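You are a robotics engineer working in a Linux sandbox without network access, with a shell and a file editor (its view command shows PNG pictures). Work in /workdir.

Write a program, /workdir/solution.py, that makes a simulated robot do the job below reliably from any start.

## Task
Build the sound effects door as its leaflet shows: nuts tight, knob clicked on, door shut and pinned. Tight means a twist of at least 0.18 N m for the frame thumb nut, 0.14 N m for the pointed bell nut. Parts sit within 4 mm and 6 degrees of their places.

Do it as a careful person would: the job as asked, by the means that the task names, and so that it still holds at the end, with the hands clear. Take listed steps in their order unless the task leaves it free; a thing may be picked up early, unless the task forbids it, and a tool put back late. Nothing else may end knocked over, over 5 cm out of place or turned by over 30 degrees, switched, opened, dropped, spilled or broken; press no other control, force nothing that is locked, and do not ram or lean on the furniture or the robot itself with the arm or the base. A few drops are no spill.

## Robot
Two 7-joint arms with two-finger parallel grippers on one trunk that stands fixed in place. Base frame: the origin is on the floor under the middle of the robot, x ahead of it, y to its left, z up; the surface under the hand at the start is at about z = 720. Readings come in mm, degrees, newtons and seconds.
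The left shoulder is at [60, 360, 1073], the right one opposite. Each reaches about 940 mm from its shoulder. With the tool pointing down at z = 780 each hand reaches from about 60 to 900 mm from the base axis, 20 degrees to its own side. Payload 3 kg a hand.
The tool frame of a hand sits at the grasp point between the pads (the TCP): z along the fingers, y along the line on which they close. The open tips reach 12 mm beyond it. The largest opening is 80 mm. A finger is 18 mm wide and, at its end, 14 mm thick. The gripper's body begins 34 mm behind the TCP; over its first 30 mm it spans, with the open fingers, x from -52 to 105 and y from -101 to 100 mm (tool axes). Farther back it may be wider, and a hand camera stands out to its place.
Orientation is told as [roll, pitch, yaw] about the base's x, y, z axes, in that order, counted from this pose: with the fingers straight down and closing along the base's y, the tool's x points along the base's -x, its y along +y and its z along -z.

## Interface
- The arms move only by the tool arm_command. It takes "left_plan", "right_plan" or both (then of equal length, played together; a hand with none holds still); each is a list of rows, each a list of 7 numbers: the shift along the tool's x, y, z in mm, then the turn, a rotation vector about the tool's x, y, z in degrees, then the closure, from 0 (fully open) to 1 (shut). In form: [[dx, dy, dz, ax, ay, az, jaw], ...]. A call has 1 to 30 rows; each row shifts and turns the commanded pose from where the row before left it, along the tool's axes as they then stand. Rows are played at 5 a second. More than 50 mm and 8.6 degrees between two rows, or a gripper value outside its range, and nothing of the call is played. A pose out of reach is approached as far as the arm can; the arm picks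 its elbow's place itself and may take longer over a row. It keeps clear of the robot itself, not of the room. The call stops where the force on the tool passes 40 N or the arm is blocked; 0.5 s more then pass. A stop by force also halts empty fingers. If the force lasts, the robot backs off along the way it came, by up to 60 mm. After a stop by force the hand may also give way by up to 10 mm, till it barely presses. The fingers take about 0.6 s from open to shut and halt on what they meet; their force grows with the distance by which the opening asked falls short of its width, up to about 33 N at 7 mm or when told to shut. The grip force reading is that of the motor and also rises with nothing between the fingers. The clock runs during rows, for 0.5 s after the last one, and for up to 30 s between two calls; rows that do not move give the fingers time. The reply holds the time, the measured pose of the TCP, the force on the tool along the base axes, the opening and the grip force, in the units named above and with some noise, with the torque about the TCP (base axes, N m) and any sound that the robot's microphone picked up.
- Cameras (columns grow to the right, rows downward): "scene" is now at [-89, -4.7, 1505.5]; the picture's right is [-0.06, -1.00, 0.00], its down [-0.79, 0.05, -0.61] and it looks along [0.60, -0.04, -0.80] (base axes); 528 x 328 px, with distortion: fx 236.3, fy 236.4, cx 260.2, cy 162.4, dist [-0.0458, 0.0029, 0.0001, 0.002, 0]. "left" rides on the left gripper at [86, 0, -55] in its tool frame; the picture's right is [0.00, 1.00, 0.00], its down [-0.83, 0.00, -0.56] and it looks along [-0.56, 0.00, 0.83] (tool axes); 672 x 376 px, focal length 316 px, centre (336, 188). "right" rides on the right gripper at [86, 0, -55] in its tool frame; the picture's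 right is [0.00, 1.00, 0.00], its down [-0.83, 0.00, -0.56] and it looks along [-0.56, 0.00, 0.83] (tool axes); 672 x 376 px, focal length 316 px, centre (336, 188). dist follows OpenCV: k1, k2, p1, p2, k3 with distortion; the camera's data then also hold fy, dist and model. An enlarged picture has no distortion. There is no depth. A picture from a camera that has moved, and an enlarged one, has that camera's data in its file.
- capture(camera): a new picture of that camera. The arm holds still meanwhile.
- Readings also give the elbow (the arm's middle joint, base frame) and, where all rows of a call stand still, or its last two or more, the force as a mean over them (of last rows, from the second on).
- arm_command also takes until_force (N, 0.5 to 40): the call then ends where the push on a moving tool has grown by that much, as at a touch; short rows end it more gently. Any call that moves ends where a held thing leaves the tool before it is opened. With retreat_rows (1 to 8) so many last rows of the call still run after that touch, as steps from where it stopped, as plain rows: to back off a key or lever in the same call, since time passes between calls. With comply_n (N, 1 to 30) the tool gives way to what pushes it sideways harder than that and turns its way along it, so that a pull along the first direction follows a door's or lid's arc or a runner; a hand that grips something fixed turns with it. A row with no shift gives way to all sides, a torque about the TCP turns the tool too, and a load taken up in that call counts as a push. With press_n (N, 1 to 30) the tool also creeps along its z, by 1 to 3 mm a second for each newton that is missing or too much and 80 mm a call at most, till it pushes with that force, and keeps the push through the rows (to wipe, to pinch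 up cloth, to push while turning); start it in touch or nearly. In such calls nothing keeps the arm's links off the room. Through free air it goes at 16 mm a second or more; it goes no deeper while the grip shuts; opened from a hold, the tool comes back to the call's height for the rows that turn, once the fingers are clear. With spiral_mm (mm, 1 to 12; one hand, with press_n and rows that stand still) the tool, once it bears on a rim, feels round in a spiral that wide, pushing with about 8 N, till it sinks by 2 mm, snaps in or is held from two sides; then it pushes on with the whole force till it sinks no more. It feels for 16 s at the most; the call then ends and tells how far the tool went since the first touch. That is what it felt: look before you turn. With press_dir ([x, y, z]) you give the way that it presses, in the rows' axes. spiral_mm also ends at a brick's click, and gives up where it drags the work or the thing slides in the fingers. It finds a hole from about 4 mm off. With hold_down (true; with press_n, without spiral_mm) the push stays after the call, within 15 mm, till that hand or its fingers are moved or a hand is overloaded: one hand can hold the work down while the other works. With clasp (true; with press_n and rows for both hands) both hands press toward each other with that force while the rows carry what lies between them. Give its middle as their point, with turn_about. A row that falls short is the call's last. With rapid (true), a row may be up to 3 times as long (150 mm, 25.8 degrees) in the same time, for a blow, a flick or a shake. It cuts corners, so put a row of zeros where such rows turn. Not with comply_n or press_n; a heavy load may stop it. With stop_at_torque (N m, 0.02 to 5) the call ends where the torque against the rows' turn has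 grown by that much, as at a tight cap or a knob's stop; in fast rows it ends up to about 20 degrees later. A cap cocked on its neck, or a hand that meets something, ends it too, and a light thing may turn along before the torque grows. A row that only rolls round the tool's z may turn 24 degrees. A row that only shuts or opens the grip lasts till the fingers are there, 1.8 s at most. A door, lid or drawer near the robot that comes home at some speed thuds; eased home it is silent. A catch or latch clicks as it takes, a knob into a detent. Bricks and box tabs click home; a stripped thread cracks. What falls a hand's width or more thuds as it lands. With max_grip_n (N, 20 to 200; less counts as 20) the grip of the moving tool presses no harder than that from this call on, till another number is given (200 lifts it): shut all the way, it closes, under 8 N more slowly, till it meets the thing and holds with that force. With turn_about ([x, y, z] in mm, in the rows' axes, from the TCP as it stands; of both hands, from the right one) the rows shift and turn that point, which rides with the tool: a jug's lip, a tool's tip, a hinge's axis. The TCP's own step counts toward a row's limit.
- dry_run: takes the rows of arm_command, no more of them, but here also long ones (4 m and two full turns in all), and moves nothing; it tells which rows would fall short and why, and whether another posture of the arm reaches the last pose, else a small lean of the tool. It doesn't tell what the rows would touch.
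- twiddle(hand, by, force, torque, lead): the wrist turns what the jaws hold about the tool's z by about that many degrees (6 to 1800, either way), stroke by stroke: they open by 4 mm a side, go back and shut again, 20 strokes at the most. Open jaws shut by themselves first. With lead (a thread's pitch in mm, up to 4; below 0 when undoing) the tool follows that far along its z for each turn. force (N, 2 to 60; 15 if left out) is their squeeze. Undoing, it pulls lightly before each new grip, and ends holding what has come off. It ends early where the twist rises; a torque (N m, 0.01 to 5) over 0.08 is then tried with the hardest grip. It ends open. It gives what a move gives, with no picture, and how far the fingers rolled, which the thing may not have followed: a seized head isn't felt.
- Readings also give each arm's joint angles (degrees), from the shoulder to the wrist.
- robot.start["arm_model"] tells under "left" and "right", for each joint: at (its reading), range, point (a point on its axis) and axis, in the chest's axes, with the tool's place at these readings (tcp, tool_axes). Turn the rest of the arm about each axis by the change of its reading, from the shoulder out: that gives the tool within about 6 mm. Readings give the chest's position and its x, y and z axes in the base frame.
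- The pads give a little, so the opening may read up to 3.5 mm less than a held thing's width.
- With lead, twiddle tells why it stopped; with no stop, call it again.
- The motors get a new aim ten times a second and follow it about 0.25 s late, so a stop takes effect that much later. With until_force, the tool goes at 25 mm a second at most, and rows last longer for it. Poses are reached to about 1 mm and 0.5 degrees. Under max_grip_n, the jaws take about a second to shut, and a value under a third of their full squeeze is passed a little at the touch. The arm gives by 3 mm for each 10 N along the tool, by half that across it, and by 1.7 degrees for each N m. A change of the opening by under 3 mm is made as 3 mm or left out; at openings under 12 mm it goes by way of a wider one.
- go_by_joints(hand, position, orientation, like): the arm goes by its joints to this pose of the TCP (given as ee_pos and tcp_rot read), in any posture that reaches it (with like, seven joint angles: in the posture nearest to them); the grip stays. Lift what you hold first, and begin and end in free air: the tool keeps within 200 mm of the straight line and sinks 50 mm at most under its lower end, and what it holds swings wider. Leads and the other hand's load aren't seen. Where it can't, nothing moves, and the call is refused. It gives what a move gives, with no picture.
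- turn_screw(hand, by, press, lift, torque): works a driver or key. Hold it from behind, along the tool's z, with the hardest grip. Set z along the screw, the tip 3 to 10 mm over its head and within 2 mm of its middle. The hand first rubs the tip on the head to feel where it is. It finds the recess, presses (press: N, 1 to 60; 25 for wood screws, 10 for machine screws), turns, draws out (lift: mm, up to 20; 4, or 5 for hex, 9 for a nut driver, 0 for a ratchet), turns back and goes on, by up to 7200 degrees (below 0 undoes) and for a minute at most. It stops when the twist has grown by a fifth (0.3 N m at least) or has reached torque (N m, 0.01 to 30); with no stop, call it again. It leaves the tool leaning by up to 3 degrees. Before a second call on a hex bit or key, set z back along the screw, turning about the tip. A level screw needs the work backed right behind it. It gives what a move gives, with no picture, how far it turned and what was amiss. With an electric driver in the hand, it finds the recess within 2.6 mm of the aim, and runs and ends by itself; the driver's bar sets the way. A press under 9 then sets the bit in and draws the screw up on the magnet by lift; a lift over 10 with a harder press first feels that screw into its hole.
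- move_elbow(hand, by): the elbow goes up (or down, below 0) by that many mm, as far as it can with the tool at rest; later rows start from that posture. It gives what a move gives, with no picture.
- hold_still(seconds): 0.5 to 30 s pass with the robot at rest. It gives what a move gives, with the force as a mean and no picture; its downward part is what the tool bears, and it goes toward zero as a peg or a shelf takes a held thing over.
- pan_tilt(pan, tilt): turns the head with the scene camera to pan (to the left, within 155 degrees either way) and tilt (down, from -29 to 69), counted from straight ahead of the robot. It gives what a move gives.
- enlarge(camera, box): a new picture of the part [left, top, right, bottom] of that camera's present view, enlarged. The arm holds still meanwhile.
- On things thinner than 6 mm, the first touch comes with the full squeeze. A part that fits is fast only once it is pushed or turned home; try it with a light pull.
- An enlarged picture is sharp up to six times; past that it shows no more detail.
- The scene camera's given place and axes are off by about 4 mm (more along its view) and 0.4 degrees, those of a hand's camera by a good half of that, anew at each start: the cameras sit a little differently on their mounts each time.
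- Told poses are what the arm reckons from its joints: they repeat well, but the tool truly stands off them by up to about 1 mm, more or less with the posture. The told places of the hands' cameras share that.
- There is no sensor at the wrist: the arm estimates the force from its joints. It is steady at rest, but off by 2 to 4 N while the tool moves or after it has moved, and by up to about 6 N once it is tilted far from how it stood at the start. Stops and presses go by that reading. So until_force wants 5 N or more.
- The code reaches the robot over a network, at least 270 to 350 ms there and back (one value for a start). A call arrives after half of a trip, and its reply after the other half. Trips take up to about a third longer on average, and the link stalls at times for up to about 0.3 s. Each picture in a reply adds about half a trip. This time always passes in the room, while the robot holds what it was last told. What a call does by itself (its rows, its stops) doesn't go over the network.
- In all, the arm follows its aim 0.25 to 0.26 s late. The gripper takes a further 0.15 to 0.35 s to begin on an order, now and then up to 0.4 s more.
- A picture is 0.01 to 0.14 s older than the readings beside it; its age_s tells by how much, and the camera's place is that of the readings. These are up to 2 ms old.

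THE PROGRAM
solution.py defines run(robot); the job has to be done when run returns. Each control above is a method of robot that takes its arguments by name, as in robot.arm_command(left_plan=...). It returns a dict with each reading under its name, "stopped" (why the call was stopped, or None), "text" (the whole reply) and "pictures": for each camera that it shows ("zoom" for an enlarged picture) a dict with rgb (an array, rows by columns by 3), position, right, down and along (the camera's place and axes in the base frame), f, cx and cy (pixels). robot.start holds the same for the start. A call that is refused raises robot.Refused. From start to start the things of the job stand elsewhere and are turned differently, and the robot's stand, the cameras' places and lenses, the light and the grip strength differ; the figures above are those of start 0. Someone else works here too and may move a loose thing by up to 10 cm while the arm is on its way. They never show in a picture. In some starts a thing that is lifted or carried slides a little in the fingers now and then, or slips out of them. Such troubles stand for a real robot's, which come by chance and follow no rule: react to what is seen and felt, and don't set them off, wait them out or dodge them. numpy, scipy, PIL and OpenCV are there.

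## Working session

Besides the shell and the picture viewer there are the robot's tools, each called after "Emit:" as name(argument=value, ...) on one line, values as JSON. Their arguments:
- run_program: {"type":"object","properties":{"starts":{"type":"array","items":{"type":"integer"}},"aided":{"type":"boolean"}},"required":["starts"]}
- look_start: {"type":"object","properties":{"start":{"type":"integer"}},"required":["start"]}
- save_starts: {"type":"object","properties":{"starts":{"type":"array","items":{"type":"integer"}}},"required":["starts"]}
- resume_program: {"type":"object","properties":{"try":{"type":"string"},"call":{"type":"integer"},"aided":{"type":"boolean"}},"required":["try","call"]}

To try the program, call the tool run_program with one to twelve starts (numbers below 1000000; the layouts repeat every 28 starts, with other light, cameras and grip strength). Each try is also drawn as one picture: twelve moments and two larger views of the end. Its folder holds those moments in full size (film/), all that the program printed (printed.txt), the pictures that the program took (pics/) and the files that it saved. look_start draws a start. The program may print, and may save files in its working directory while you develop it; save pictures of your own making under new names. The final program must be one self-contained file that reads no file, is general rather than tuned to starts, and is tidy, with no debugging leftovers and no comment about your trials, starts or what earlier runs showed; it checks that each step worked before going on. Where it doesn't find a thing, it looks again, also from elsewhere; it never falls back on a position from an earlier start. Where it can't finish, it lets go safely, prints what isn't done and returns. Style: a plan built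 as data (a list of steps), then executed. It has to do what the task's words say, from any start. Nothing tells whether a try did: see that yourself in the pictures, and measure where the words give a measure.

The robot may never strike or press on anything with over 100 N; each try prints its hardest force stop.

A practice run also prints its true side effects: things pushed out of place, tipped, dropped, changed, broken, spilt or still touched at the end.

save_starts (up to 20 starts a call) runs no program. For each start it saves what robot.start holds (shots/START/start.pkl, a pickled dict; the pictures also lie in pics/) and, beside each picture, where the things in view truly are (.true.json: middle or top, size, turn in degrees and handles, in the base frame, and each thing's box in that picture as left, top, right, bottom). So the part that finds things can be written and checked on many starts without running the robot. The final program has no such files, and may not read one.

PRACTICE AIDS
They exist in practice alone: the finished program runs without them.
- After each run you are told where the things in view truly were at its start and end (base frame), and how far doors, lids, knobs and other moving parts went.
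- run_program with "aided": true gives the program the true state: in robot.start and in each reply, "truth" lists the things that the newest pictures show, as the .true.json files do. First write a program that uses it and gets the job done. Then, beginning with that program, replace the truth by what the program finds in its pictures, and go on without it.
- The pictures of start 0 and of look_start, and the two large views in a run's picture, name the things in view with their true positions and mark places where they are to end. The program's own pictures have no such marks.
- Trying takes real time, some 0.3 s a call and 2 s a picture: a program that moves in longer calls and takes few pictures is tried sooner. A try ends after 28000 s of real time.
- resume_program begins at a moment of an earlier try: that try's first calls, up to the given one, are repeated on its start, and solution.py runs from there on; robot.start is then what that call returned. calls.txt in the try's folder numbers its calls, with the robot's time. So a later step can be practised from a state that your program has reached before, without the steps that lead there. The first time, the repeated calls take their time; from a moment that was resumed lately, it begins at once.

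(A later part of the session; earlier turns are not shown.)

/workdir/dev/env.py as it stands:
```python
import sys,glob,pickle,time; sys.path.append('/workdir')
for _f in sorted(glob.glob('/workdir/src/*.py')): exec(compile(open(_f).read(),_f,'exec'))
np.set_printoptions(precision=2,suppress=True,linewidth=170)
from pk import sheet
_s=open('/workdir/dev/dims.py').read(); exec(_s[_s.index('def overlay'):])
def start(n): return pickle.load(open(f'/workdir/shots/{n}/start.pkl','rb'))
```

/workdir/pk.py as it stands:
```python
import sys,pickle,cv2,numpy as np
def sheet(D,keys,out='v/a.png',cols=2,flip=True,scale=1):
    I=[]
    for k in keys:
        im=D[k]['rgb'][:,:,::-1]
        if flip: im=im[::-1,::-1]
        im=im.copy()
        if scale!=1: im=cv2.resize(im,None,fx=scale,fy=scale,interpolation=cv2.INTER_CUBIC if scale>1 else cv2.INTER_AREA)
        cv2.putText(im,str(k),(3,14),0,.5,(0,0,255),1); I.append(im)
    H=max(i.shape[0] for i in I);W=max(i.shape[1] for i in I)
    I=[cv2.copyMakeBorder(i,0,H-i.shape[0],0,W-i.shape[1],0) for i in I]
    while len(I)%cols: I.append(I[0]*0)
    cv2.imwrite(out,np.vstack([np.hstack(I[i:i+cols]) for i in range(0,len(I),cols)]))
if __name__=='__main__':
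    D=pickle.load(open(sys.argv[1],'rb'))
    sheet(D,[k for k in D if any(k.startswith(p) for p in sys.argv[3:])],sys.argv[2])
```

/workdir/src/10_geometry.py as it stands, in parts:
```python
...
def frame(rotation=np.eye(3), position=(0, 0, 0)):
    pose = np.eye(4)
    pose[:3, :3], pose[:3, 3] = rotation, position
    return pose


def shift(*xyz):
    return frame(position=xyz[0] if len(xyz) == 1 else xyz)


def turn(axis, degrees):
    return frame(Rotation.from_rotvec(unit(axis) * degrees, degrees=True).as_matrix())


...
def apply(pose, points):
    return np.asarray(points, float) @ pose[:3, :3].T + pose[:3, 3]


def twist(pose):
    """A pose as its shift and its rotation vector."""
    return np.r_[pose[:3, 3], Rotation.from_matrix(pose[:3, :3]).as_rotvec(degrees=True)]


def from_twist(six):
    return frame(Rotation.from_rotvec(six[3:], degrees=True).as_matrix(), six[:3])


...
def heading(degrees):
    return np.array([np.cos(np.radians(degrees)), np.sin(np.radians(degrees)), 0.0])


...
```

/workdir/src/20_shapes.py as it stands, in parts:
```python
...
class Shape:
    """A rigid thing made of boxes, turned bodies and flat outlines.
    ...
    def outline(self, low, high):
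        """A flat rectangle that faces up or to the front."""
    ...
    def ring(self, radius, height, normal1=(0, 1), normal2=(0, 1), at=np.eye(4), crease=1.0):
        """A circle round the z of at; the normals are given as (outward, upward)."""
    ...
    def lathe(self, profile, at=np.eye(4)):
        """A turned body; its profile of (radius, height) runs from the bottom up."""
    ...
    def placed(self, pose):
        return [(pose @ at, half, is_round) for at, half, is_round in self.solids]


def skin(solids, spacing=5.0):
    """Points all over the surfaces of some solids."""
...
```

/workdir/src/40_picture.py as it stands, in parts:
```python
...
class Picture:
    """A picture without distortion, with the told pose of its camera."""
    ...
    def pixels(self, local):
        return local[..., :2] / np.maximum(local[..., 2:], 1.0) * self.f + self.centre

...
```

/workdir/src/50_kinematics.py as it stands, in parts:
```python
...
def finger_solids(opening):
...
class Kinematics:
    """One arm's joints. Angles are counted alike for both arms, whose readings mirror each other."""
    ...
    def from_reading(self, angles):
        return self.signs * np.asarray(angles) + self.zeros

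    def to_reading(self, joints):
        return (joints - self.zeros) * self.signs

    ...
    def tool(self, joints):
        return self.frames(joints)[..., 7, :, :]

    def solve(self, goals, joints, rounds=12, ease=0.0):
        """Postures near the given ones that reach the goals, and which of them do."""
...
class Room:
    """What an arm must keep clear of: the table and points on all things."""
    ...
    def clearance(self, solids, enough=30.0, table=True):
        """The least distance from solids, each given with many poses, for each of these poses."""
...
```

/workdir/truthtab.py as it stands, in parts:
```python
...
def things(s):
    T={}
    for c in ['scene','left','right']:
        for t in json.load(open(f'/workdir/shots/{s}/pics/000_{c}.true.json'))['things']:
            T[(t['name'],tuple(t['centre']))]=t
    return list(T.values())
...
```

View /workdir/v/a.png

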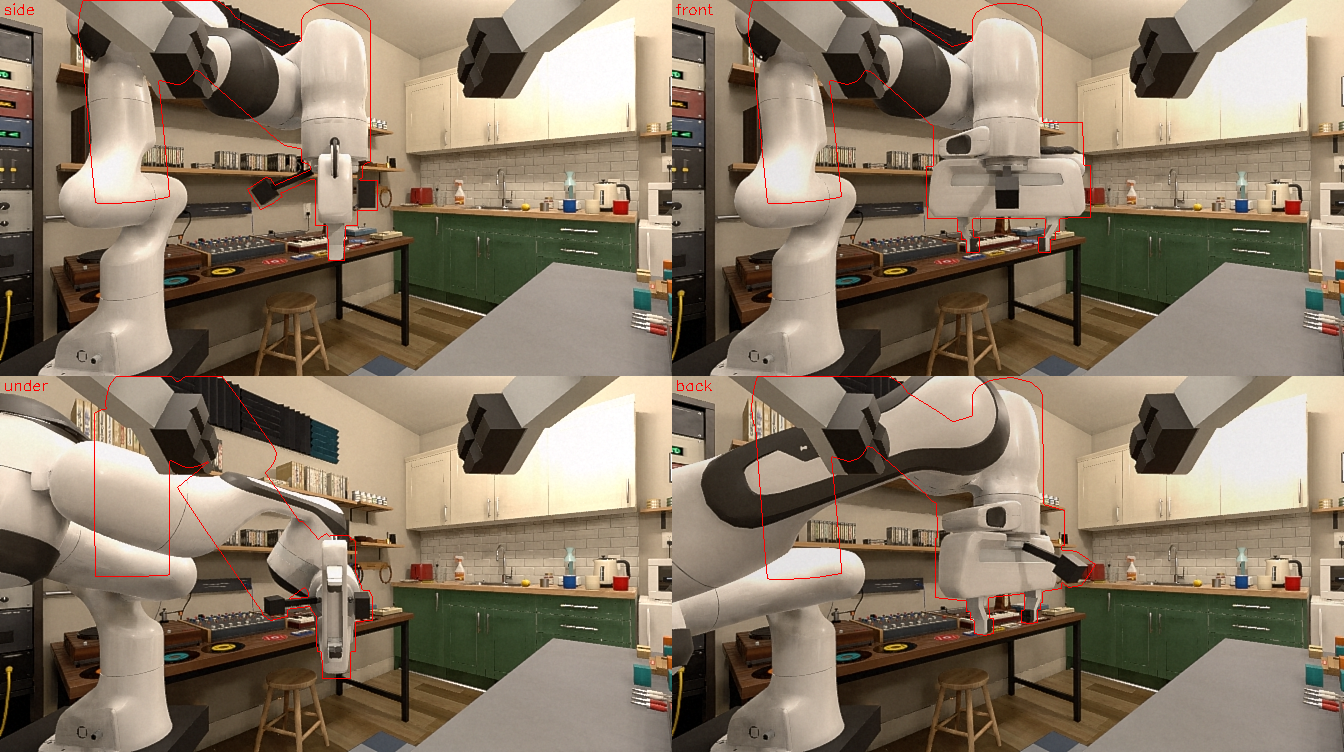

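```bash
cd /workdir; cat > src/30_parts.py <<'E'

# ---------------------------------------------------------------- the kit

SOCKET_X, SOCKET_Y = 70.0, 10.0
PLINTH_HEIGHT, POST_HEIGHT, TENON_LENGTH, STUD_TOP = 40.0, 165.0, 32.0, 195.0
PINTLE = np.array([6.0, -22.0, 24.0])
KNUCKLE = np.array([-63.5, -14.4, 20.0])
HINGE_SPACING = 94.5
LATCH_EYE = np.array([-4.0, -28.0, 96.0])
HASP_EYE = np.array([66.4, -19.8, 101.4])
SPINDLE = shift(31, -8, 58.2) @ turn(X, 90)
DOOR_HEIGHT, LINTEL_HEIGHT, PILLAR_TOP = 157.0, 18.0, 39.0


def plinth_shape():
    shape = Shape().box((-115, -62.5, -38), (115, 62.5, 0), 1.0).outline((-45, -52, 0.5), (45, -22, 0.5))
    for x in (-SOCKET_X, SOCKET_X):
        shape.outline((x - 10.1, SOCKET_Y - 10.1, 0), (x + 10.1, SOCKET_Y + 10.1, 0))
    return shape


def post_shape():
    shape = Shape().box((-14, -14, 0), (14, 14, POST_HEIGHT), 1.0).box((-10, -10, -TENON_LENGTH), (10, 10, 1), 1.0)
    return shape.lathe([(2.9, POST_HEIGHT), (2.9, STUD_TOP - 1.5), (1.8, STUD_TOP)])


def hinge_post_shape():
    shape = post_shape()
    for low, tip in ((0, 20), (HINGE_SPACING, 15)):
        at = shift(PINTLE + low * Z)
        shape.box((-13, 6.8, -17.3), (7, 8, -1.2), at=at).box((-5.8, -5.3, -7), (5.8, 8, -0.2), 0.5, at)
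        shape.lathe([(2.4, 0), (2.4, tip - 2), (1.3, tip)], at)
    return shape


def latch_post_shape():
    shape = post_shape().box((-24, 6, 1.6), (-13, 14, 163.5), 0.5).box((-13, -15, 74), (7, -14, 96))
    at = shift(LATCH_EYE)
    return shape.lathe([(7.8, -8), (7.8, 0)], at).ring(4.7, 0, at=at)


def door_shape():
    shape = Shape().box((-52.7, -5.9, 0), (52.7, 5.9, DOOR_HEIGHT), 0.7)
    for low in (0, HINGE_SPACING):
        at = shift(KNUCKLE + low * Z)
        shape.lathe([(6.2, 0), (6.2, 11)], at).ring(3.8, 11, at=at).box((13.5, 7.9, -0.5), (44, 9, 10.5), at=at)
    at = shift(HASP_EYE)
    shape.lathe([(7.8, -7), (7.8, 0)], at).ring(4.6, 0, at=at).box((27, -6.5, 91), (52, -5, 103))
    return shape.lathe([(11, -2), (11, 0)], SPINDLE).lathe([(2.5, 0), (2.5, 8.6), (1.6, 9.6)], SPINDLE)


def lintel_shape():
    shape = Shape().box((-98, -14, 0), (98, 14, LINTEL_HEIGHT))
    for x in (-SOCKET_X, SOCKET_X):
        shape.ring(3.8, LINTEL_HEIGHT, at=shift(x, 0, 0))
    shape.lathe([(6.9, LINTEL_HEIGHT), (6.9, PILLAR_TOP - 1), (6, PILLAR_TOP)])
    return shape.lathe([(2.9, PILLAR_TOP), (2.9, 51.5), (2, 53)]).ring(2, 53)


def rest_shape():
    shape = Shape().box((-40, -30, 0), (40, 30, 8), 0.7)
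    return shape.box((-40, -17, 7), (40, -7, 24), 0.7).box((-40, 7, 7), (40, 17, 24), 0.7)


def leaflet_shape():
    shape = Shape().box((-210, 0, 0), (210, 2, 290), at=shift(0, -96.5, 0) @ turn(X, -24))
    return shape.box((-210, -96, 0), (210, 96, 3), edges=False)


SHAPES = {
    "plinth": plinth_shape(),
    "hinge post": hinge_post_shape(),
    "latch post": latch_post_shape(),
    "door": door_shape(),
    "lintel": lintel_shape(),
    "thumb nut": Shape().lathe([(9.5, 0), (9.5, 3)]).lathe([(12.7, 3), (12.7, 15)]).ring(3.2, 15),
    "bell nut": Shape().lathe([(11, 0), (11, 14), (8, 19), (4, 22), (1, 23)]),
    "dome": Shape().lathe([(25, 0), (25, 7), (20, 14), (12, 18)]).ring(12, 18).ring(3.5, 18),
    "knob": Shape().lathe([(7.5, 0), (7.5, 12)]).lathe([(10, 12), (13.5, 15), (13.5, 23), (12, 26), (9, 27)]),
    "pin": Shape().lathe([(1.8, 0), (3, 4), (3, 26)]).lathe([(7, 26), (7, 40), (5.5, 42)]),
    "door rest": rest_shape(),
    "pin block": Shape().box((-18, -18, 0), (18, 18, 30), 1.0).outline((-3.5, -3.5, 30), (3.5, 3.5, 30)),
    "leaflet": leaflet_shape(),
}


class Thing:
    """A part of the kit, or something that stands beside it."""

    def __init__(self, name, kind):
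        self.name, self.kind, self.shape = name, kind, SHAPES[kind]
        self.skin = skin(self.shape.solids, 10.0 if kind == "leaflet" else 5.0)
        self.pose = None

E
cat > src/60_arm.py <<'E'

# ---------------------------------------------------------------- moving an arm


class Trouble(Exception):
    """A step did not go as it should."""


class Arm(Kinematics):
    """One arm with its gripper and its camera."""

    def __init__(self, cell, side):
        super().__init__(side, cell.robot.start)
        self.cell, self.side = cell, side
        self.jaw = 0.0
        self.load, self.grip = None, None
        self.lens = inv(self.pose) @ Picture(cell.robot.start["pictures"][side], side).told
        self.mount = np.eye(4)

    def reading(self, name):
        return np.array(self.cell.readings[f"{self.side}_{name}"], float)

    @property
    def pose(self):
        angles = Rotation.from_euler("xyz", self.reading("tcp_rot"), degrees=True)
        return frame(angles.as_matrix(), self.reading("ee_pos")) @ TOOL_DOWN

    @property
    def joints(self):
        return self.from_reading(self.reading("joint angles"))

    @property
    def opening(self):
        return float(self.reading("grip_width"))

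    @property
    def other(self):
        return next(arm for arm in self.cell.arms if arm is not self)

    def solids(self, joints, opening=None, load=None):
        """The solids of the arm and of a load (its shape and its pose in the tool), per posture."""
        frames = self.frames(np.atleast_2d(joints))
        carried = PALM_SOLIDS + finger_solids(self.opening if opening is None else opening)
        carried = carried + (load[0].placed(load[1]) if load else [])
        listed = [(7, solid) for solid in carried] + ARM_SOLIDS
        return [(frames[:, link] @ at, half, is_round) for link, (at, half, is_round) in listed]

    def own_solids(self, joints=None):
        """The solids of the arm and its load in one posture, the present one if none is given."""
        found = self.solids(self.joints if joints is None else joints, load=self.carried())
        return [(poses[0], half, is_round) for poses, half, is_round in found]

    def carried(self):
        return (self.load.shape, self.grip) if self.load else None

    def play(self, poses, **options):
        """Leads the tool through the poses, one a row, and returns the last reply."""
        steps = [twist(inv(a) @ b) for a, b in zip([self.pose] + list(poses), poses)]
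        rows = [[*map(float, step), self.jaw] for step in steps]
        for first in range(0, len(rows), 30):
            reply = self.cell.call("arm_command", **{f"{self.side}_plan": rows[first:first + 30]}, **options)
            if reply["stopped"]:
                break
        return reply

    def line(self, goal, stride=20.0, rest=0, **options):
        """Moves the tool straight to the goal, by about stride mm a row."""
        start = self.pose
        step = twist(inv(start) @ goal)
        rows = int(np.ceil(max(np.linalg.norm(step[:3]) / stride, np.linalg.norm(step[3:]) / 5, 1)))
        poses = [start @ from_twist(step * (i + 1) / rows) for i in range(rows)]
        return self.play(poses + [goal] * rest, **options)

    def glide(self, goal, stride=20.0):
        """Moves straight through free air."""
        stopped = self.line(goal, stride)["stopped"]
        if stopped:
            raise Trouble(f"the {self.side} arm was stopped: {stopped}")

    def settle(self, goal, within=0.3):
        """Corrects the tool's pose until it is at the goal."""
        for _ in range(4):
            distance, angle = gap(self.pose, goal)
            if distance < within and angle < within / 2:
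                break
            self.glide(goal)

    def set_opening(self, opening, **options):
        self.jaw = float(np.clip(1 - opening / 80, 0, 1))
        return self.play([self.pose] * 3, **options)

    def route(self, goal, room, margin):
        """Postures that lead from the present one to the goal without touching anything."""
        load, rng = self.carried(), np.random.default_rng(0)
        start = self.joints
        ends = room.clearance(self.solids([start, goal], load=load), margin)

        def free(a, b):
            way = np.linspace(a, b, int(np.abs(b - a).max() / 2) + 2)
            tools = self.tool(way)
            allowed = np.full(len(way), float(margin))
            for end, clear in zip(self.tool(np.array([start, goal])), ends):
                away = np.linalg.norm(tools[:, :3, 3] - end[:3, 3], axis=1)
                allowed = np.minimum(allowed, clear - 1 + 0.15 * away)
            return all(np.all(room.clearance(self.solids(way[part], load=load), margin) >= allowed[part])
                       for part in (slice(2, None, 5), slice(None)))

        def raised(joints, height):
            pose = self.tool(joints)
            pose[2, 3] = max(pose[2, 3], height)
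            return self.solve(pose[None], joints[None], 20)[0][0]

        ways = [[start, goal]]
        for height in (900, 980, 1060, 1140):
            up, over = raised(start, height), raised(goal, height)
            ways += [[start, up, goal], [start, over, goal], [start, up, over, goal]]
        for spread in np.linspace(5, 45, 60):
            via = np.clip((up + over) / 2 + rng.normal(0, spread, 7), self.low + 10, self.high - 10)
            ways.append([start, up, via, over, goal] if rng.random() < 0.5 else [start, via, goal])
        for way in ways:
            if all(free(a, b) for a, b in zip(way, way[1:])):
                return np.array(way)
        raise Trouble(f"the {self.side} arm finds no clear way")

    def travel(self, goal, margin=25.0):
        """Takes the arm to a posture through free air, easing in and out."""
        way = self.route(goal, self.cell.room(self), margin)
        fine = np.vstack([np.linspace(a, b, 60) for a, b in zip(way, way[1:])])
        tools = self.tool(fine)
        steps = np.array([gap(a, b) for a, b in zip(tools, tools[1:])])
        cost = np.max([steps[:, 0] / 28, steps[:, 1] / 5.5, np.abs(np.diff(fine, axis=0)).max(axis=1) / 7], axis=0)
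        along = np.r_[0, np.cumsum(cost)]
        share = np.linspace(0, 1, int(along[-1] * 1.05) + 3)[1:]
        marks = along[-1] * (share - 0.4 * np.sin(2 * np.pi * share) / (2 * np.pi))
        postures = np.array([np.interp(marks, along, joint) for joint in fine.T]).T
        stopped = self.play(list(self.tool(postures)))["stopped"]
        if stopped:
            raise Trouble(f"the {self.side} arm was stopped: {stopped}")

    def go_by_joints(self, goal):
        pose = self.tool(goal)
        angles = Rotation.from_matrix((pose @ TOOL_DOWN)[:3, :3]).as_euler("xyz", degrees=True)
        return self.cell.call("go_by_joints", hand=self.side, position=pose[:3, 3].tolist(),
                              orientation=angles.tolist(), like=self.to_reading(goal).tolist())

    def capture(self):
        return Picture(self.cell.call("capture", camera=self.side)["pictures"][self.side], self.side)

E
cat > src/70_cell.py <<'E'

# ---------------------------------------------------------------- the robot and its table


class Cell:
    def __init__(self, robot):
        self.robot, self.readings = robot, dict(robot.start)
        self.arms = [Arm(self, side) for side in ("left", "right")]
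        self.things = {kind: Thing(kind, kind) for kind in SHAPES if kind != "thumb nut"}
        self.things.update({name: Thing(name, "thumb nut") for name in ("first nut", "second nut")})

    def call(self, control, **arguments):
        reply = getattr(self.robot, control)(**arguments)
        self.readings.update(reply)
        for arm in self.arms:
            if arm.load:
                arm.load.pose = arm.pose @ arm.grip
        return reply

    def room(self, arm, without=(), other_arm=True):
        held = [a.load for a in self.arms]
        points = [apply(thing.pose, thing.skin) for thing in self.things.values()
                  if thing.pose is not None and thing not in held and thing not in without]
        if other_arm:
            points.append(skin(arm.other.own_solids(), 16.0))
        return Room(np.vstack(points))

    def enlarge(self, picture, pixel, times):
        half = picture.size / times / 2
        middle = np.clip(pixel + 0.5, half, picture.size - half)
        reply = self.call("enlarge", camera=picture.camera, box=np.r_[middle - half, middle + half].tolist())
        return Picture(reply["pictures"]["zoom"], picture.camera)

E
cat > dev/harness.py <<'E'

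# ======== development harness
import pickle, time, zlib, base64
np.set_printoptions(precision=2,suppress=True,linewidth=170)
class Logged:
    def __init__(s,robot): s._r=robot; s.start=robot.start; s.Refused=robot.Refused; s.log=[('start',{},robot.start)]
    def __getattr__(s,n):
        def f(**kw):
            try: r=getattr(s._r,n)(**kw)
            except s._r.Refused as e:
                s.log.append((n,kw,{'refused':str(e)})); raise
            s.log.append((n,kw,r)); return r
        return f
    def save(s): pickle.dump(s.log,open('log.pkl','wb'))
TRUE={'door plinth':'plinth','hinge post':'hinge post','latch post':'latch post','small door':'door','lintel':'lintel','bell dome':'dome','locking pin':'pin','china door knob':'knob','frame thumb nut':'nut','pointed bell nut':'bell nut','slotted door rest':'door rest','door leaflet':'leaflet','pin block':'pin block'}
def true_poses(things):
    out={}
    for t in things:
        n=TRUE.get(t['name'])
        if n is None: continue
        x,y,z=t['centre']; T=shift(x,y,720)@turn(Z,t['yaw'])
        if n=='nut': n='second nut' if 'first nut' in out else 'first nut'
        if n=='plinth': T=T@shift(0,0,40)
        if n in('hinge post','latch post'): T=T@shift(4.5*(n=='latch post'),0,14)@turn(X,-90)@shift(0,0,-81.5)
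        if n=='door': T=T@shift(-2.2,11,8)
        if n=='pin': T=T@shift(0,0,7)@turn(X,-90)@shift(0,0,-21)
        out[n]=T
    return out
E
cat > build.sh <<'E'
#!/bin/bash
cd /workdir; cat src/*.py > solution.py
if [ -n "$1" ]; then cat dev/harness.py "$@" >> solution.py; fi
python3 -m py_compile solution.py
E
chmod +x build.sh
cat > dev/e5.py <<'E'
def aim(arm,target,az,el,dist,roll=0):
    al=heading(az)*np.cos(np.radians(el))-Z*np.sin(np.radians(el)); rt=heading(az+90)
    return frame(np.array([rt,np.cross(al,rt),al]).T,np.array(target)-dist*al)@turn(Z,roll)@inv(arm.lens)
def run(robot):
    robot=Logged(robot); c=Cell(robot); L,R=c.arms; out={}
    for n,T in true_poses(robot.start['truth']).items(): c.things[n].pose=T
    def go(arm,goals,label):
        J,S=arm.postures(np.array(goals)); J=J.reshape(-1,7); S=S.ravel(); ok=np.flatnonzero(S<3)
        if len(ok): ok=ok[c.room(arm).clearance(arm.solids(J[ok]))>12]
        if not len(ok): print(label,'none'); return False
        q=J[ok[np.argmin(S[ok]+np.abs(J[ok]-arm.joints).max(1)/300)]]; t=time.process_time()
        try: arm.travel(q)
        except Trouble as e: print(label,e); return False
        d=arm.joints-q; g0=gap(arm.pose,arm.tool(q)); m=''
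        if np.abs(d).max()>15:
            t0=c.readings['clock']; r=arm.go_by_joints(q); m=f'byjoints {r["clock"]-t0:.1f}s {np.abs(arm.joints-q).max():.1f}'
        arm.settle(arm.tool(q))
        print(label,q.round(),'dev',d.round(),np.array(g0),np.array(gap(arm.pose,arm.tool(q))),m,'cpu %.1f'%(time.process_time()-t))
        return True
    def shot(arm,label,name,p,az,el,dist,zs):
        T=c.things[name].pose; P=apply(T,p)
        if not go(arm,[aim(arm,P,az,el,dist,r) for r in(0,90,180,270)],label): return
        pic=arm.capture(); out[label]=dict(rgb=pic.rgb,pic=pic.__dict__,tool=arm.pose,q=arm.joints)
        for i,(p,k) in enumerate(zs):
            z=c.enlarge(pic,pic.pixels(apply(inv(pic.told),apply(T,p) if len(p)==3 else apply(arm.pose,p[:3]))),k); out[f'{label}_z{i}']=dict(rgb=z.rgb,pic=z.__dict__,tool=arm.pose,q=arm.joints)
    fingers=[((0,46,3,0),4),((0,-46,3,0),4)]
    park=lambda a:go(a,[shift(330,(1 if a is L else -1)*520,1100)@TOOL_DOWN],'park')
    try:
        park(R)
        for arm in (L,R):
            for i,(az,el) in enumerate([(0,56),(90,56),(180,56),(270,56),(45,80),(-50,35),(130,85),(60,35)]):
                shot(arm,f'{arm.side}pl{i}','plinth',(0,0,0),az,el,250,fingers if i<2 else [])
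            if arm is L:
                shot(L,'nut_lo','first nut',(0,0,8),-45,15,230,[((0,0,8),6)])
                shot(L,'bnut_lo','bell nut',(0,0,11),-30,15,230,[((0,0,11),6)])
                shot(L,'dome_lo','dome',(0,0,9),-20,25,280,[((0,0,9),6)])
                shot(L,'hp_lo','hinge post',(0,-10,80),-131,25,230,[((0,-20,30),5),((0,-20,125),5)])
                shot(L,'leaf','leaflet',(0,0,130),-60,35,520,[])
                shot(L,'door_l','door',(0,0,80),-90,25,300,[((-60,-10,30),5),((-60,-10,120),5),((50,-10,80),4)])
            else:
                shot(R,'knob_lo','knob',(0,0,13),45,25,230,[((0,0,13),6)])
                shot(R,'pin_hi','pin',(0,0,21),30,70,230,[((0,0,21),6)])
                shot(R,'door_r','door',(0,0,80),25,15,270,[((30,-10,60),5),((60,-10,100),5),((0,0,5),4)])
                shot(R,'door_b','door',(0,0,80),90,35,300,[((0,0,20),3)])
                shot(R,'lp_in','latch post',(0,0,80),-100,40,230,[((-14,0,0),4),((-14,0,165),4)])
                shot(R,'li_lo','lintel',(0,0,20),-100,30,230,[((0,0,30),5)])
            park(arm)
    finally:
        pickle.dump(out,open('survey.pkl','wb'))
E
./build.sh dev/e5.py
```

```text
(no output)
```

Emit:
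run_program(starts=[0], aided=true)

```text
start 0: the program ran to its end; ended at 320 s after 203 calls; force stops 0; side effects: none; picture: runs/007_start0/film.png
truly, at the start (base frame, mm): door plinth middle [622.0, -24.0, 740.0], turned -140.0 degrees; hinge post middle [702.0, 124.0, 741.0], turned -131.0 degrees; latch post middle [361.0, -147.0, 745.0], turned -125.0 degrees; small door middle [510.0, -279.0, 806.0], turned -141.0 degrees; lintel middle [456.0, -131.0, 746.0], turned -43.0 degrees; bell dome middle [859.0, 123.0, 729.0], turned -77.0 degrees; locking pin middle [634.0, -214.0, 727.0], turned -21.0 degrees; china door knob middle [715.0, -123.0, 733.0], turned -101.0 degrees; frame thumb nut middle [606.0, 259.0, 727.0], turned -39.0 degrees; frame thumb nut middle [396.0, -3.0, 727.0], turned 85.0 degrees; pointed bell nut middle [586.0, 116.0, 731.0], turned -70.0 degrees; slotted door rest middle [518.0, -286.0, 732.0], turned -141.0 degrees; door leaflet middle [820.0, -279.0, 853.0], turned -129.0 degrees; pin block middle [753.0, -60.0, 735.0], turned -135.0 degrees; yellow jumper plug middle [927.0, 148.0, 727.0], turned -135.0 degrees; yellow jumper plug middle [952.0, 174.0, 727.0], turned -135.0 degrees
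truly, at the end (base frame, mm): door plinth middle [622.0, -24.0, 740.0], turned -140.0 degrees; hinge post middle [702.0, 124.0, 741.0], turned -131.0 degrees; latch post middle [361.0, -147.0, 745.0], turned -125.0 degrees; small door middle [510.0, -279.0, 806.0], turned -141.0 degrees; lintel middle [456.0, -131.0, 746.0], turned -43.0 degrees; bell dome middle [859.0, 123.0, 729.0], turned -77.0 degrees; locking pin middle [634.0, -214.0, 727.0], turned -21.0 degrees; china door knob middle [715.0, -123.0, 733.0], turned -101.0 degrees; frame thumb nut middle [606.0, 259.0, 727.0], turned -39.0 degrees; frame thumb nut middle [396.0, -3.0, 727.0], turned 85.0 degrees; pointed bell nut middle [586.0, 116.0, 731.0], turned -70.0 degrees
9.   1.   1.   5.   3.] [0.96 0.37] [1.03 0.61] byjoints 1.6s 0.7 cpu 0.1
bnut_lo none
dome_lo [ -11.   36.   -5. -117.   -5.  184.   10.] dev [-17.   1.  12.   6. -53.  -6.  43.] [2.63 0.41] [0.53 0.35] byjoints 2.4s 0.3 cpu 0.1
hp_lo [ -2.  64.  -7. -52. -19.  97. 130.] dev [ 15.   5. -30.  -1.  28.   1. -10.] [1.41 0.27] [1.22 0.03] byjoints 1.9s 1.4 cpu 0.1
leaf [-22.  15.  -8. -97. -11. 129.  37.] dev [-8. -0.  9.  0. -2. -1.  1.] [0.92 0.38] [0.73 0.22]  cpu 0.1
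door_l [ -26.   24.  -19. -116.  -37.  155.   79.] dev [-4. -0.  4.  0. -2. -0.  1.] [0.96 0.41] [0.84 0.2 ]  cpu 0.1
park [  23.  -45.    7. -154.    5.  109.   26.] dev [-6. -1.  5. -0.  4. -1. -3.] [3.22 0.32] [1.03 0.22]  cpu 0.1
rightpl0 [  26.   22.    7. -114.   -4.  135.   36.] dev [-9.  1.  9.  0. -6. -0.  4.] [1.06 0.48] [0.37 0.13]  cpu 0.1
rightpl1 [  6.  50.   9. -74.  29.  91.  -6.] dev [-12.   2.  17.  -1. -12.   3.   6.] [0.35 0.52] [0.22 0.37] byjoints 1.6s 0.6 cpu 0.1
rightpl2 [  24.   36.    5.  -90.   -4.  126. -149.] dev [-17.   3.  22.   1. -16.  -2.   9.] [0.75 0.25] [0.27 0.13] byjoints 1.5s 2.0 cpu 0.1
rightpl3 [  49.   37.    0.  -98.  -57.  119. -105.] dev [ 8.  0. -9. -0.  5.  3. -2.] [0.67 0.19] [0.2 0.1]  cpu 0.1
rightpl4 [  37.   22.    3. -117.  -55.  137.  -50.] dev [ 18.   1. -20.  -1.   8.   5.  -5.] [0.83 0.5 ] [0.33 0.16] byjoints 1.6s 0.7 cpu 0.1
rightpl5 [  49.   29.    4. -121.  -99.  126. -102.] dev [ 1. -0. -1. -0.  0.  0.  0.] [1.06 0.29] [0.68 0.32]  cpu 0.1
rightpl6 [  37.   29.    3. -103.  -38.  125.  -66.] dev [-3.  0.  4.  0. -2. -1.  1.] [0.7  0.29] [0.38 0.13]  cpu 0.1
rightpl7 [  12.   16.   14. -134.   31.  165.  -64.] dev [-10.   1.   9.  -1.  -7.   1.   5.] [0.58 0.21] [0.42 0.25]  cpu 0.1
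knob_lo none
pin_hi [  13.   28.    2. -108.   -6.  122.  -11.] dev [ 3.  0. -4.  0.  2.  0. -1.] [0.89 0.21] [0.55 0.49]  cpu 0.1
door_r [ -33.   16.   -7. -158.   79.   99.  -75.] dev [ 19.   2. -18.   1.   2.  -6.  -0.] [1.91 0.44] [0.3 0.5] byjoints 1.6s 2.3 cpu 0.1
door_b [ -11.   -2.   -4. -138.   26.  128. -122.] dev [-4. -0.  4. -0.  0.  0. -0.] [0.8  0.52] [0.8  0.44]  cpu 0.1
lp_in [  56.   28.   11. -127.  -50.  103.  -83.] dev [-23.   5.  23.   1.  -9.  -9.   5.] [1.4  0.36] [0.88 0.5 ] byjoints 1.7s 1.3 cpu 0.1
li_lo [  29.   28.   15. -115.  -25.  118. -200.] dev [-9.  2. 10.  1. -5. -2.  3.] [0.43 0.4 ] [0.12 0.31]  cpu 0.1
park [ -23.  -45.   -7. -154.   -5.  109.  -26.] dev [-1.  0.  1. -0.  1.  0. -1.] [1.94 0.33] [0.79 0.33]  cpu 0.1
```

```bash
cd /workdir; cat runs/007*/printed.txt
```

```text
park [ -23.  -45.   -7. -154.   -5.  109.  -26.] dev [10. -1. -9.  0. -7. -1.  6.] [0.55 0.1 ] [0.36 0.14]  cpu 0.1
leftpl0 [ -30.   26.   -8. -107.    5.  133.  -40.] dev [ 4.  0. -5. -0.  3. -0. -2.] [0.64 0.11] [0.5  0.52]  cpu 0.1
leftpl1 [-53.  43.   1. -87.  53. 116. 108.] dev [ 14.   2. -19.   1.  12.  -8.  -4.] [0.75 0.31] [0.09 0.34] byjoints 1.6s 0.8 cpu 0.1
leftpl2 [-28.  41.  -5. -81.   4. 123. 146.] dev [  9.   1. -11.   0.   9.  -1.  -5.] [0.94 0.38] [0.31 0.33]  cpu 0.1
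leftpl3 [ -25.   28.   -6. -103.    4.  131.   57.] dev [-4. -0.  5. -0. -3.  0.  2.] [0.56 0.22] [0.4  0.32]  cpu 0.1
leftpl4 [-49.  36.  -1. -95.  51. 115.  56.] dev [-6.  0.  7. -0. -4.  2.  2.] [0.46 0.18] [0.53 0.15]  cpu 0.1
leftpl5 [ -17.   18.  -15. -134.  -15.  171.   33.] dev [-2. -0.  2. -0. -4.  1.  3.] [1.2  0.68] [0.84 0.38]  cpu 0.1
leftpl6 [-44.  36.  -2. -93.  41. 119.  73.] dev [-1. -0.  1. -0. -1.  1.  0.] [1.5  0.31] [1.1  0.54]  cpu 0.1
leftpl7 [ -57.   40.   -0. -104.   81.  119.  111.] dev [-3.  0.  3. -0. -1.  1. -0.] [1.32 0.5 ] [0.89 0.18]  cpu 0.1
nut_lo [   2.   18.   -1. -143. -111.  149.  153.] dev [ 20.   1. -19.   1.   1.   5.   3.] [0.96 0.37] [1.03 0.61] byjoints 1.6s 0.7 cpu 0.1
bnut_lo none
dome_lo [ -11.   36.   -5. -117.   -5.  184.   10.] dev [-17.   1.  12.   6. -53.  -6.  43.] [2.63 0.41] [0.53 0.35] byjoints 2.4s 0.3 cpu 0.1
hp_lo [ -2.  64.  -7. -52. -19.  97. 130.] dev [ 15.   5. -30.  -1.  28.   1. -10.] [1.41 0.27] [1.22 0.03] byjoints 1.9s 1.4 cpu 0.1
leaf [-22.  15.  -8. -97. -11. 129.  37.] dev [-8. -0.  9.  0. -2. -1.  1.] [0.92 0.38] [0.73 0.22]  cpu 0.1
door_l [ -26.   24.  -19. -116.  -37.  155.   79.] dev [-4. -0.  4.  0. -2. -0.  1.] [0.96 0.41] [0.84 0.2 ]  cpu 0.1
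park [  23.  -45.    7. -154.    5.  109.   26.] dev [-6. -1.  5. -0.  4. -1. -3.] [3.22 0.32] [1.03 0.22]  cpu 0.1
rightpl0 [  26.   22.    7. -114.   -4.  135.   36.] dev [-9.  1.  9.  0. -6. -0.  4.] [1.06 0.48] [0.37 0.13]  cpu 0.1
rightpl1 [  6.  50.   9. -74.  29.  91.  -6.] dev [-12.   2.  17.  -1. -12.   3.   6.] [0.35 0.52] [0.22 0.37] byjoints 1.6s 0.6 cpu 0.1
rightpl2 [  24.   36.    5.  -90.   -4.  126. -149.] dev [-17.   3.  22.   1. -16.  -2.   9.] [0.75 0.25] [0.27 0.13] byjoints 1.5s 2.0 cpu 0.1
rightpl3 [  49.   37.    0.  -98.  -57.  119. -105.] dev [ 8.  0. -9. -0.  5.  3. -2.] [0.67 0.19] [0.2 0.1]  cpu 0.1
rightpl4 [  37.   22.    3. -117.  -55.  137.  -50.] dev [ 18.   1. -20.  -1.   8.   5.  -5.] [0.83 0.5 ] [0.33 0.16] byjoints 1.6s 0.7 cpu 0.1
rightpl5 [  49.   29.    4. -121.  -99.  126. -102.] dev [ 1. -0. -1. -0.  0.  0.  0.] [1.06 0.29] [0.68 0.32]  cpu 0.1
rightpl6 [  37.   29.    3. -103.  -38.  125.  -66.] dev [-3.  0.  4.  0. -2. -1.  1.] [0.7  0.29] [0.38 0.13]  cpu 0.1
rightpl7 [  12.   16.   14. -134.   31.  165.  -64.] dev [-10.   1.   9.  -1.  -7.   1.   5.] [0.58 0.21] [0.42 0.25]  cpu 0.1
knob_lo none
pin_hi [  13.   28.    2. -108.   -6.  122.  -11.] dev [ 3.  0. -4.  0.  2.  0. -1.] [0.89 0.21] [0.55 0.49]  cpu 0.1
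door_r [ -33.   16.   -7. -158.   79.   99.  -75.] dev [ 19.   2. -18.   1.   2.  -6.  -0.] [1.91 0.44] [0.3 0.5] byjoints 1.6s 2.3 cpu 0.1
door_b [ -11.   -2.   -4. -138.   26.  128. -122.] dev [-4. -0.  4. -0.  0.  0. -0.] [0.8  0.52] [0.8  0.44]  cpu 0.1
lp_in [  56.   28.   11. -127.  -50.  103.  -83.] dev [-23.   5.  23.   1.  -9.  -9.   5.] [1.4  0.36] [0.88 0.5 ] byjoints 1.7s 1.3 cpu 0.1
li_lo [  29.   28.   15. -115.  -25.  118. -200.] dev [-9.  2. 10.  1. -5. -2.  3.] [0.43 0.4 ] [0.12 0.31]  cpu 0.1
park [ -23.  -45.   -7. -154.   -5.  109.  -26.] dev [-1.  0.  1. -0.  1.  0. -1.] [1.94 0.33] [0.79 0.33]  cpu 0.1
```

```bash
cd /workdir; cat >> dev/env.py <<'E'
exec(open('/workdir/dev/harness.py').read())
def repic(d):
    p=Picture.__new__(Picture); p.__dict__.update(d); p._smooth={}; return p
def shot_things(s):
    import truthtab; return truthtab.things(s)
E
cat > /tmp/m3.py <<'E'
exec(open('/workdir/dev/env.py').read())
D=pickle.load(open('/workdir/runs/007_start0/survey.pkl','rb'))
for h in('left','right'):
    A=np.array([twist(inv(d['tool'])@d['pic']['told']) for k,d in D.items() if d['pic']['camera']==h and '_z' not in k]); print(h,A.mean(0),A.std(0))
sheet(D,['nut_lo_z0','dome_lo_z0','leaf','door_r_z0','door_r_z2','door_b_z0','lp_in_z1','hp_lo_z0'])
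E
python3 /tmp/m3.py
```

```text
left [ 85.59   0.19 -54.5  -26.8  -26.8   87.03] [0.26 0.2  0.23 0.06 0.08 0.04]
right [ 85.47  -0.13 -54.11 -26.8  -26.78  87.04] [0.92 0.83 0.77 0.07 0.06 0.05]
```

View /workdir/v/a.png

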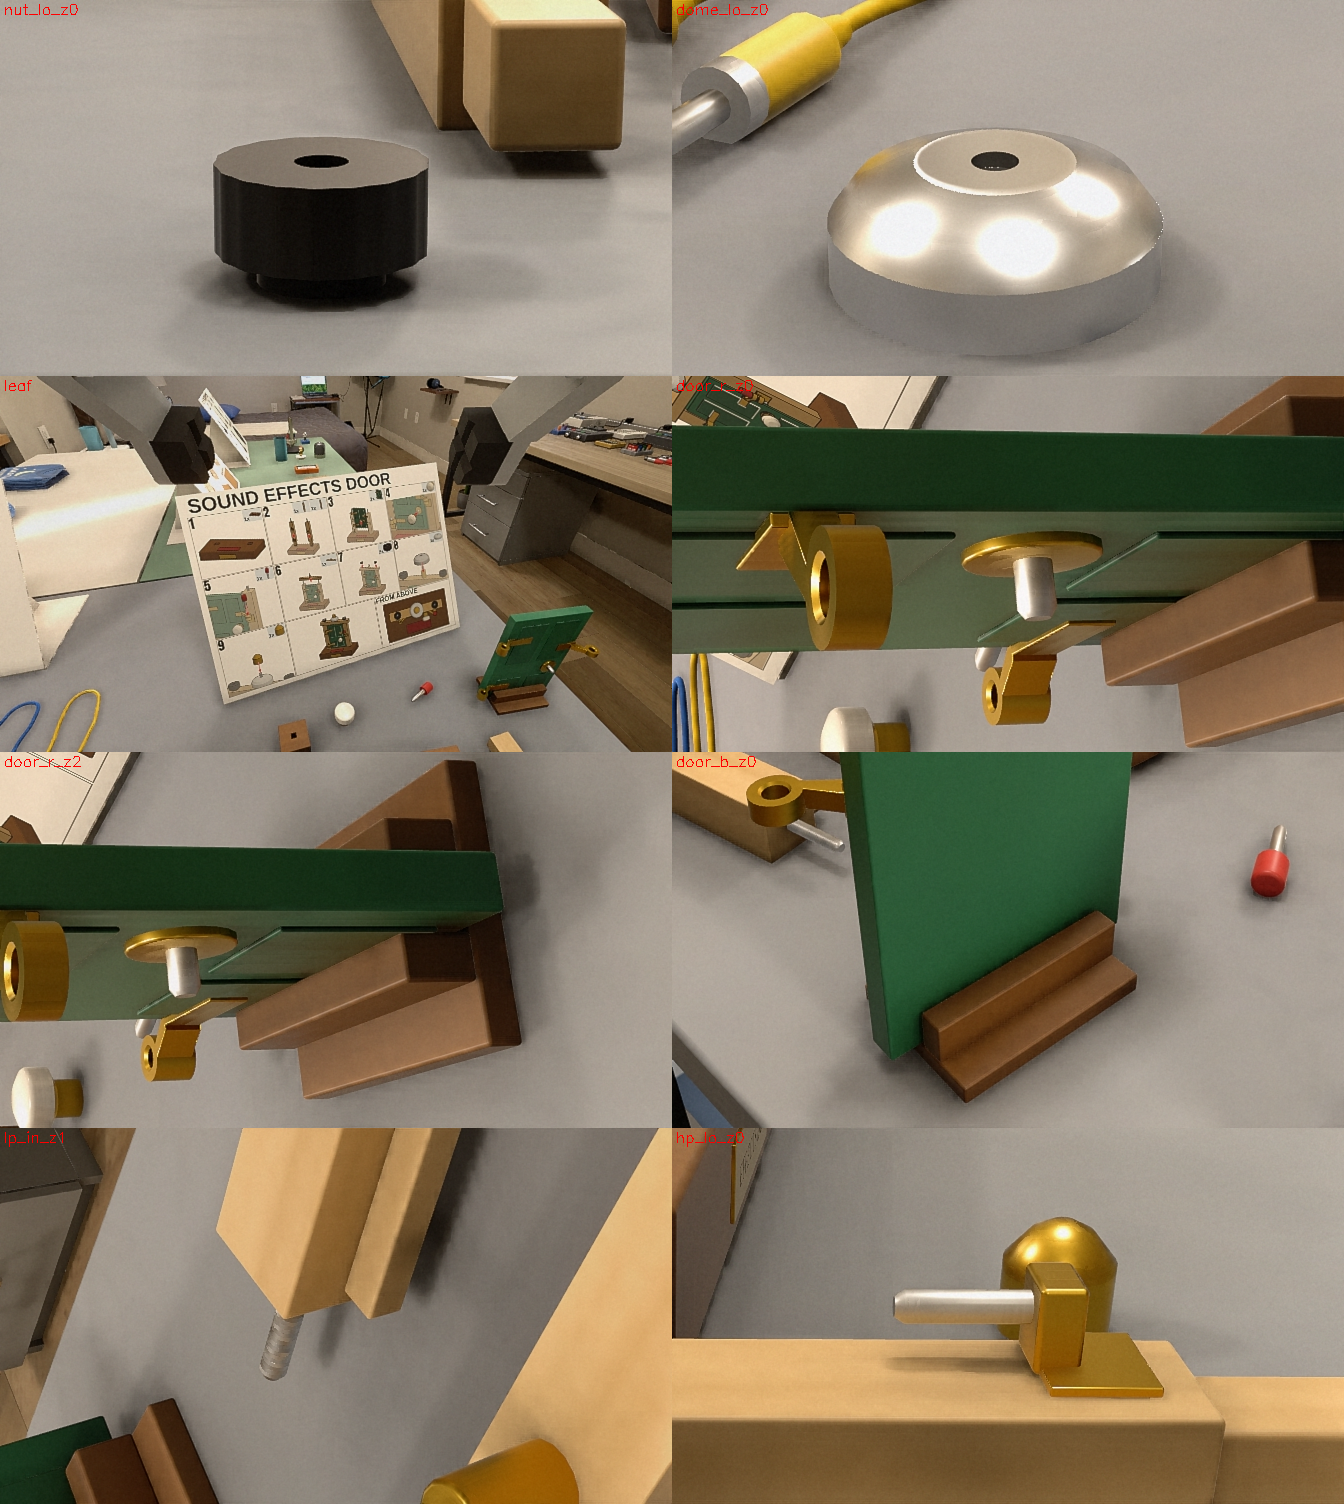

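```bash
cd /workdir; cat > /tmp/m4.py <<'E'
exec(open('/workdir/dev/env.py').read())
D=pickle.load(open('/workdir/runs/007_start0/survey.pkl','rb'))
st=start(0)
for h in('left','right'):
    K=Kinematics(h,st)
    E=[(k,d) for k,d in D.items() if d['pic']['camera']==h and '_z' not in k]
    A=np.vstack([np.c_[d['tool'][:3,:3],np.eye(3)] for k,d in E]); b=np.concatenate([d['pic']['told'][:3,3]-d['tool'][:3,3] for k,d in E])
    x=np.linalg.lstsq(A,b,rcond=None)[0]; print(h,x,(A@x-b).std())
    for k,d in E: print(f'{k:10}',d['tool'][:3,3],d['pic']['told'][:3,3]-apply(d['tool'],[85.7,0,-54.5]), 'fk',K.tool(d['q'])[:3,3]-d['tool'][:3,3])
E
python3 /tmp/m4.py
```

```text
left [ 85.6    0.01 -54.63   0.33  -0.08  -0.05] 0.17205287394484442
leftpl0    [567.3 -24.3 912.8] [ 0.5  -0.05  0.25] fk [-0.11  0.04 -0.19]
leftpl1    [ 582.  -111.7  890. ] [ 0.38  0.19 -0.04] fk [-0.89  0.17 -0.72]
leftpl2    [676.8 -24.  912.4] [-0.01 -0.41 -0.2 ] fk [-0.32  0.04  0.07]
leftpl3    [621.7  30.4 912.7] [ 0.4  -0.12 -0.1 ] fk [-0.29 -0.02 -0.24]
leftpl4    [575.  -70.9 907.1] [ 0.18 -0.12  0.16] fk [-0.59  0.02  0.07]
leftpl5    [554.6  57.  883.5] [ 0.18 -0.47  0.11] fk [-0.58 -0.39 -0.17]
leftpl6    [600.9 -60.1 917. ] [-0.08 -0.26  0.22] fk [-0.38 -0.27  0.42]
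leftpl7    [ 523.9 -115.   850. ] [ 0.27 -0.07 -0.24] fk [-0.52 -0.44 -0.07]
nut_lo     [520.5 345.7 802.7] [0.22 0.04 0.09] fk [-0.44  0.51  0.11]
dome_lo    [715.4 174.8 844.1] [0.34 0.04 0.31] fk [-0.41  0.75 -0.61]
hp_lo      [770.  205.4 838. ] [ 0.59 -0.02  0.25] fk [-0.1  -0.03 -0.39]
leaf       [ 657.1    4.5 1127.7] [ 0.44 -0.34 -0.07] fk [-0.38 -0.15  0.01]
door_l     [ 519.4 -115.4  932. ] [0.43 0.08 0.05] fk [-1.12 -0.13 -0.58]
right [ 85.66  -0.03 -54.47  -0.98   0.8   -0.75] 0.20759613310741123
rightpl0   [568.9 -24.6 913.4] [-0.79  0.66 -0.7 ] fk [-0.38  0.27  0.44]
rightpl1   [ 663.5 -112.5  889.8] [-1.44  0.78 -0.74] fk [-0.3  -0.14  0.67]
rightpl2   [675.2 -23.3 913.4] [-1.1   0.8  -1.05] fk [-0.29  0.29  0.34]
rightpl3   [580.5  64.5 889.7] [-1.    0.49 -0.68] fk [-0.38 -0.24  0.32]
rightpl4   [574.1 -13.4 914.4] [-0.76  1.04 -0.78] fk [0.29 0.35 0.7 ]
rightpl5   [507.4  47.5 849.6] [-0.94  1.02 -0.67] fk [-0.27 -0.31 -0.56]
rightpl6   [604.9  -2.7 920.2] [-0.89  0.91 -0.68] fk [-0.01  0.43  0.41]
rightpl7   [ 569.8 -115.1  883.8] [-0.77  0.6  -0.84] fk [-0.41  0.11 -0.16]
pin_hi     [ 627.1 -218.4  870.2] [-0.5   0.72 -0.98] fk [0.03 1.13 0.39]
door_r     [ 380.9 -395.9  852.9] [-1.    0.68 -0.75] fk [-0.35  0.44 -0.23]
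door_b     [ 519.3 -431.4  960. ] [-1.2   0.94 -0.75] fk [-0.57  0.79 -0.16]
lp_in      [335.1 -38.8 820.7] [-1.46  1.15 -0.56] fk [-0.36  0.37  0.32]
li_lo      [472.4 -34.4 844.3] [-0.7   0.68 -1.09] fk [-0.04 -0.22 -0.29]
```

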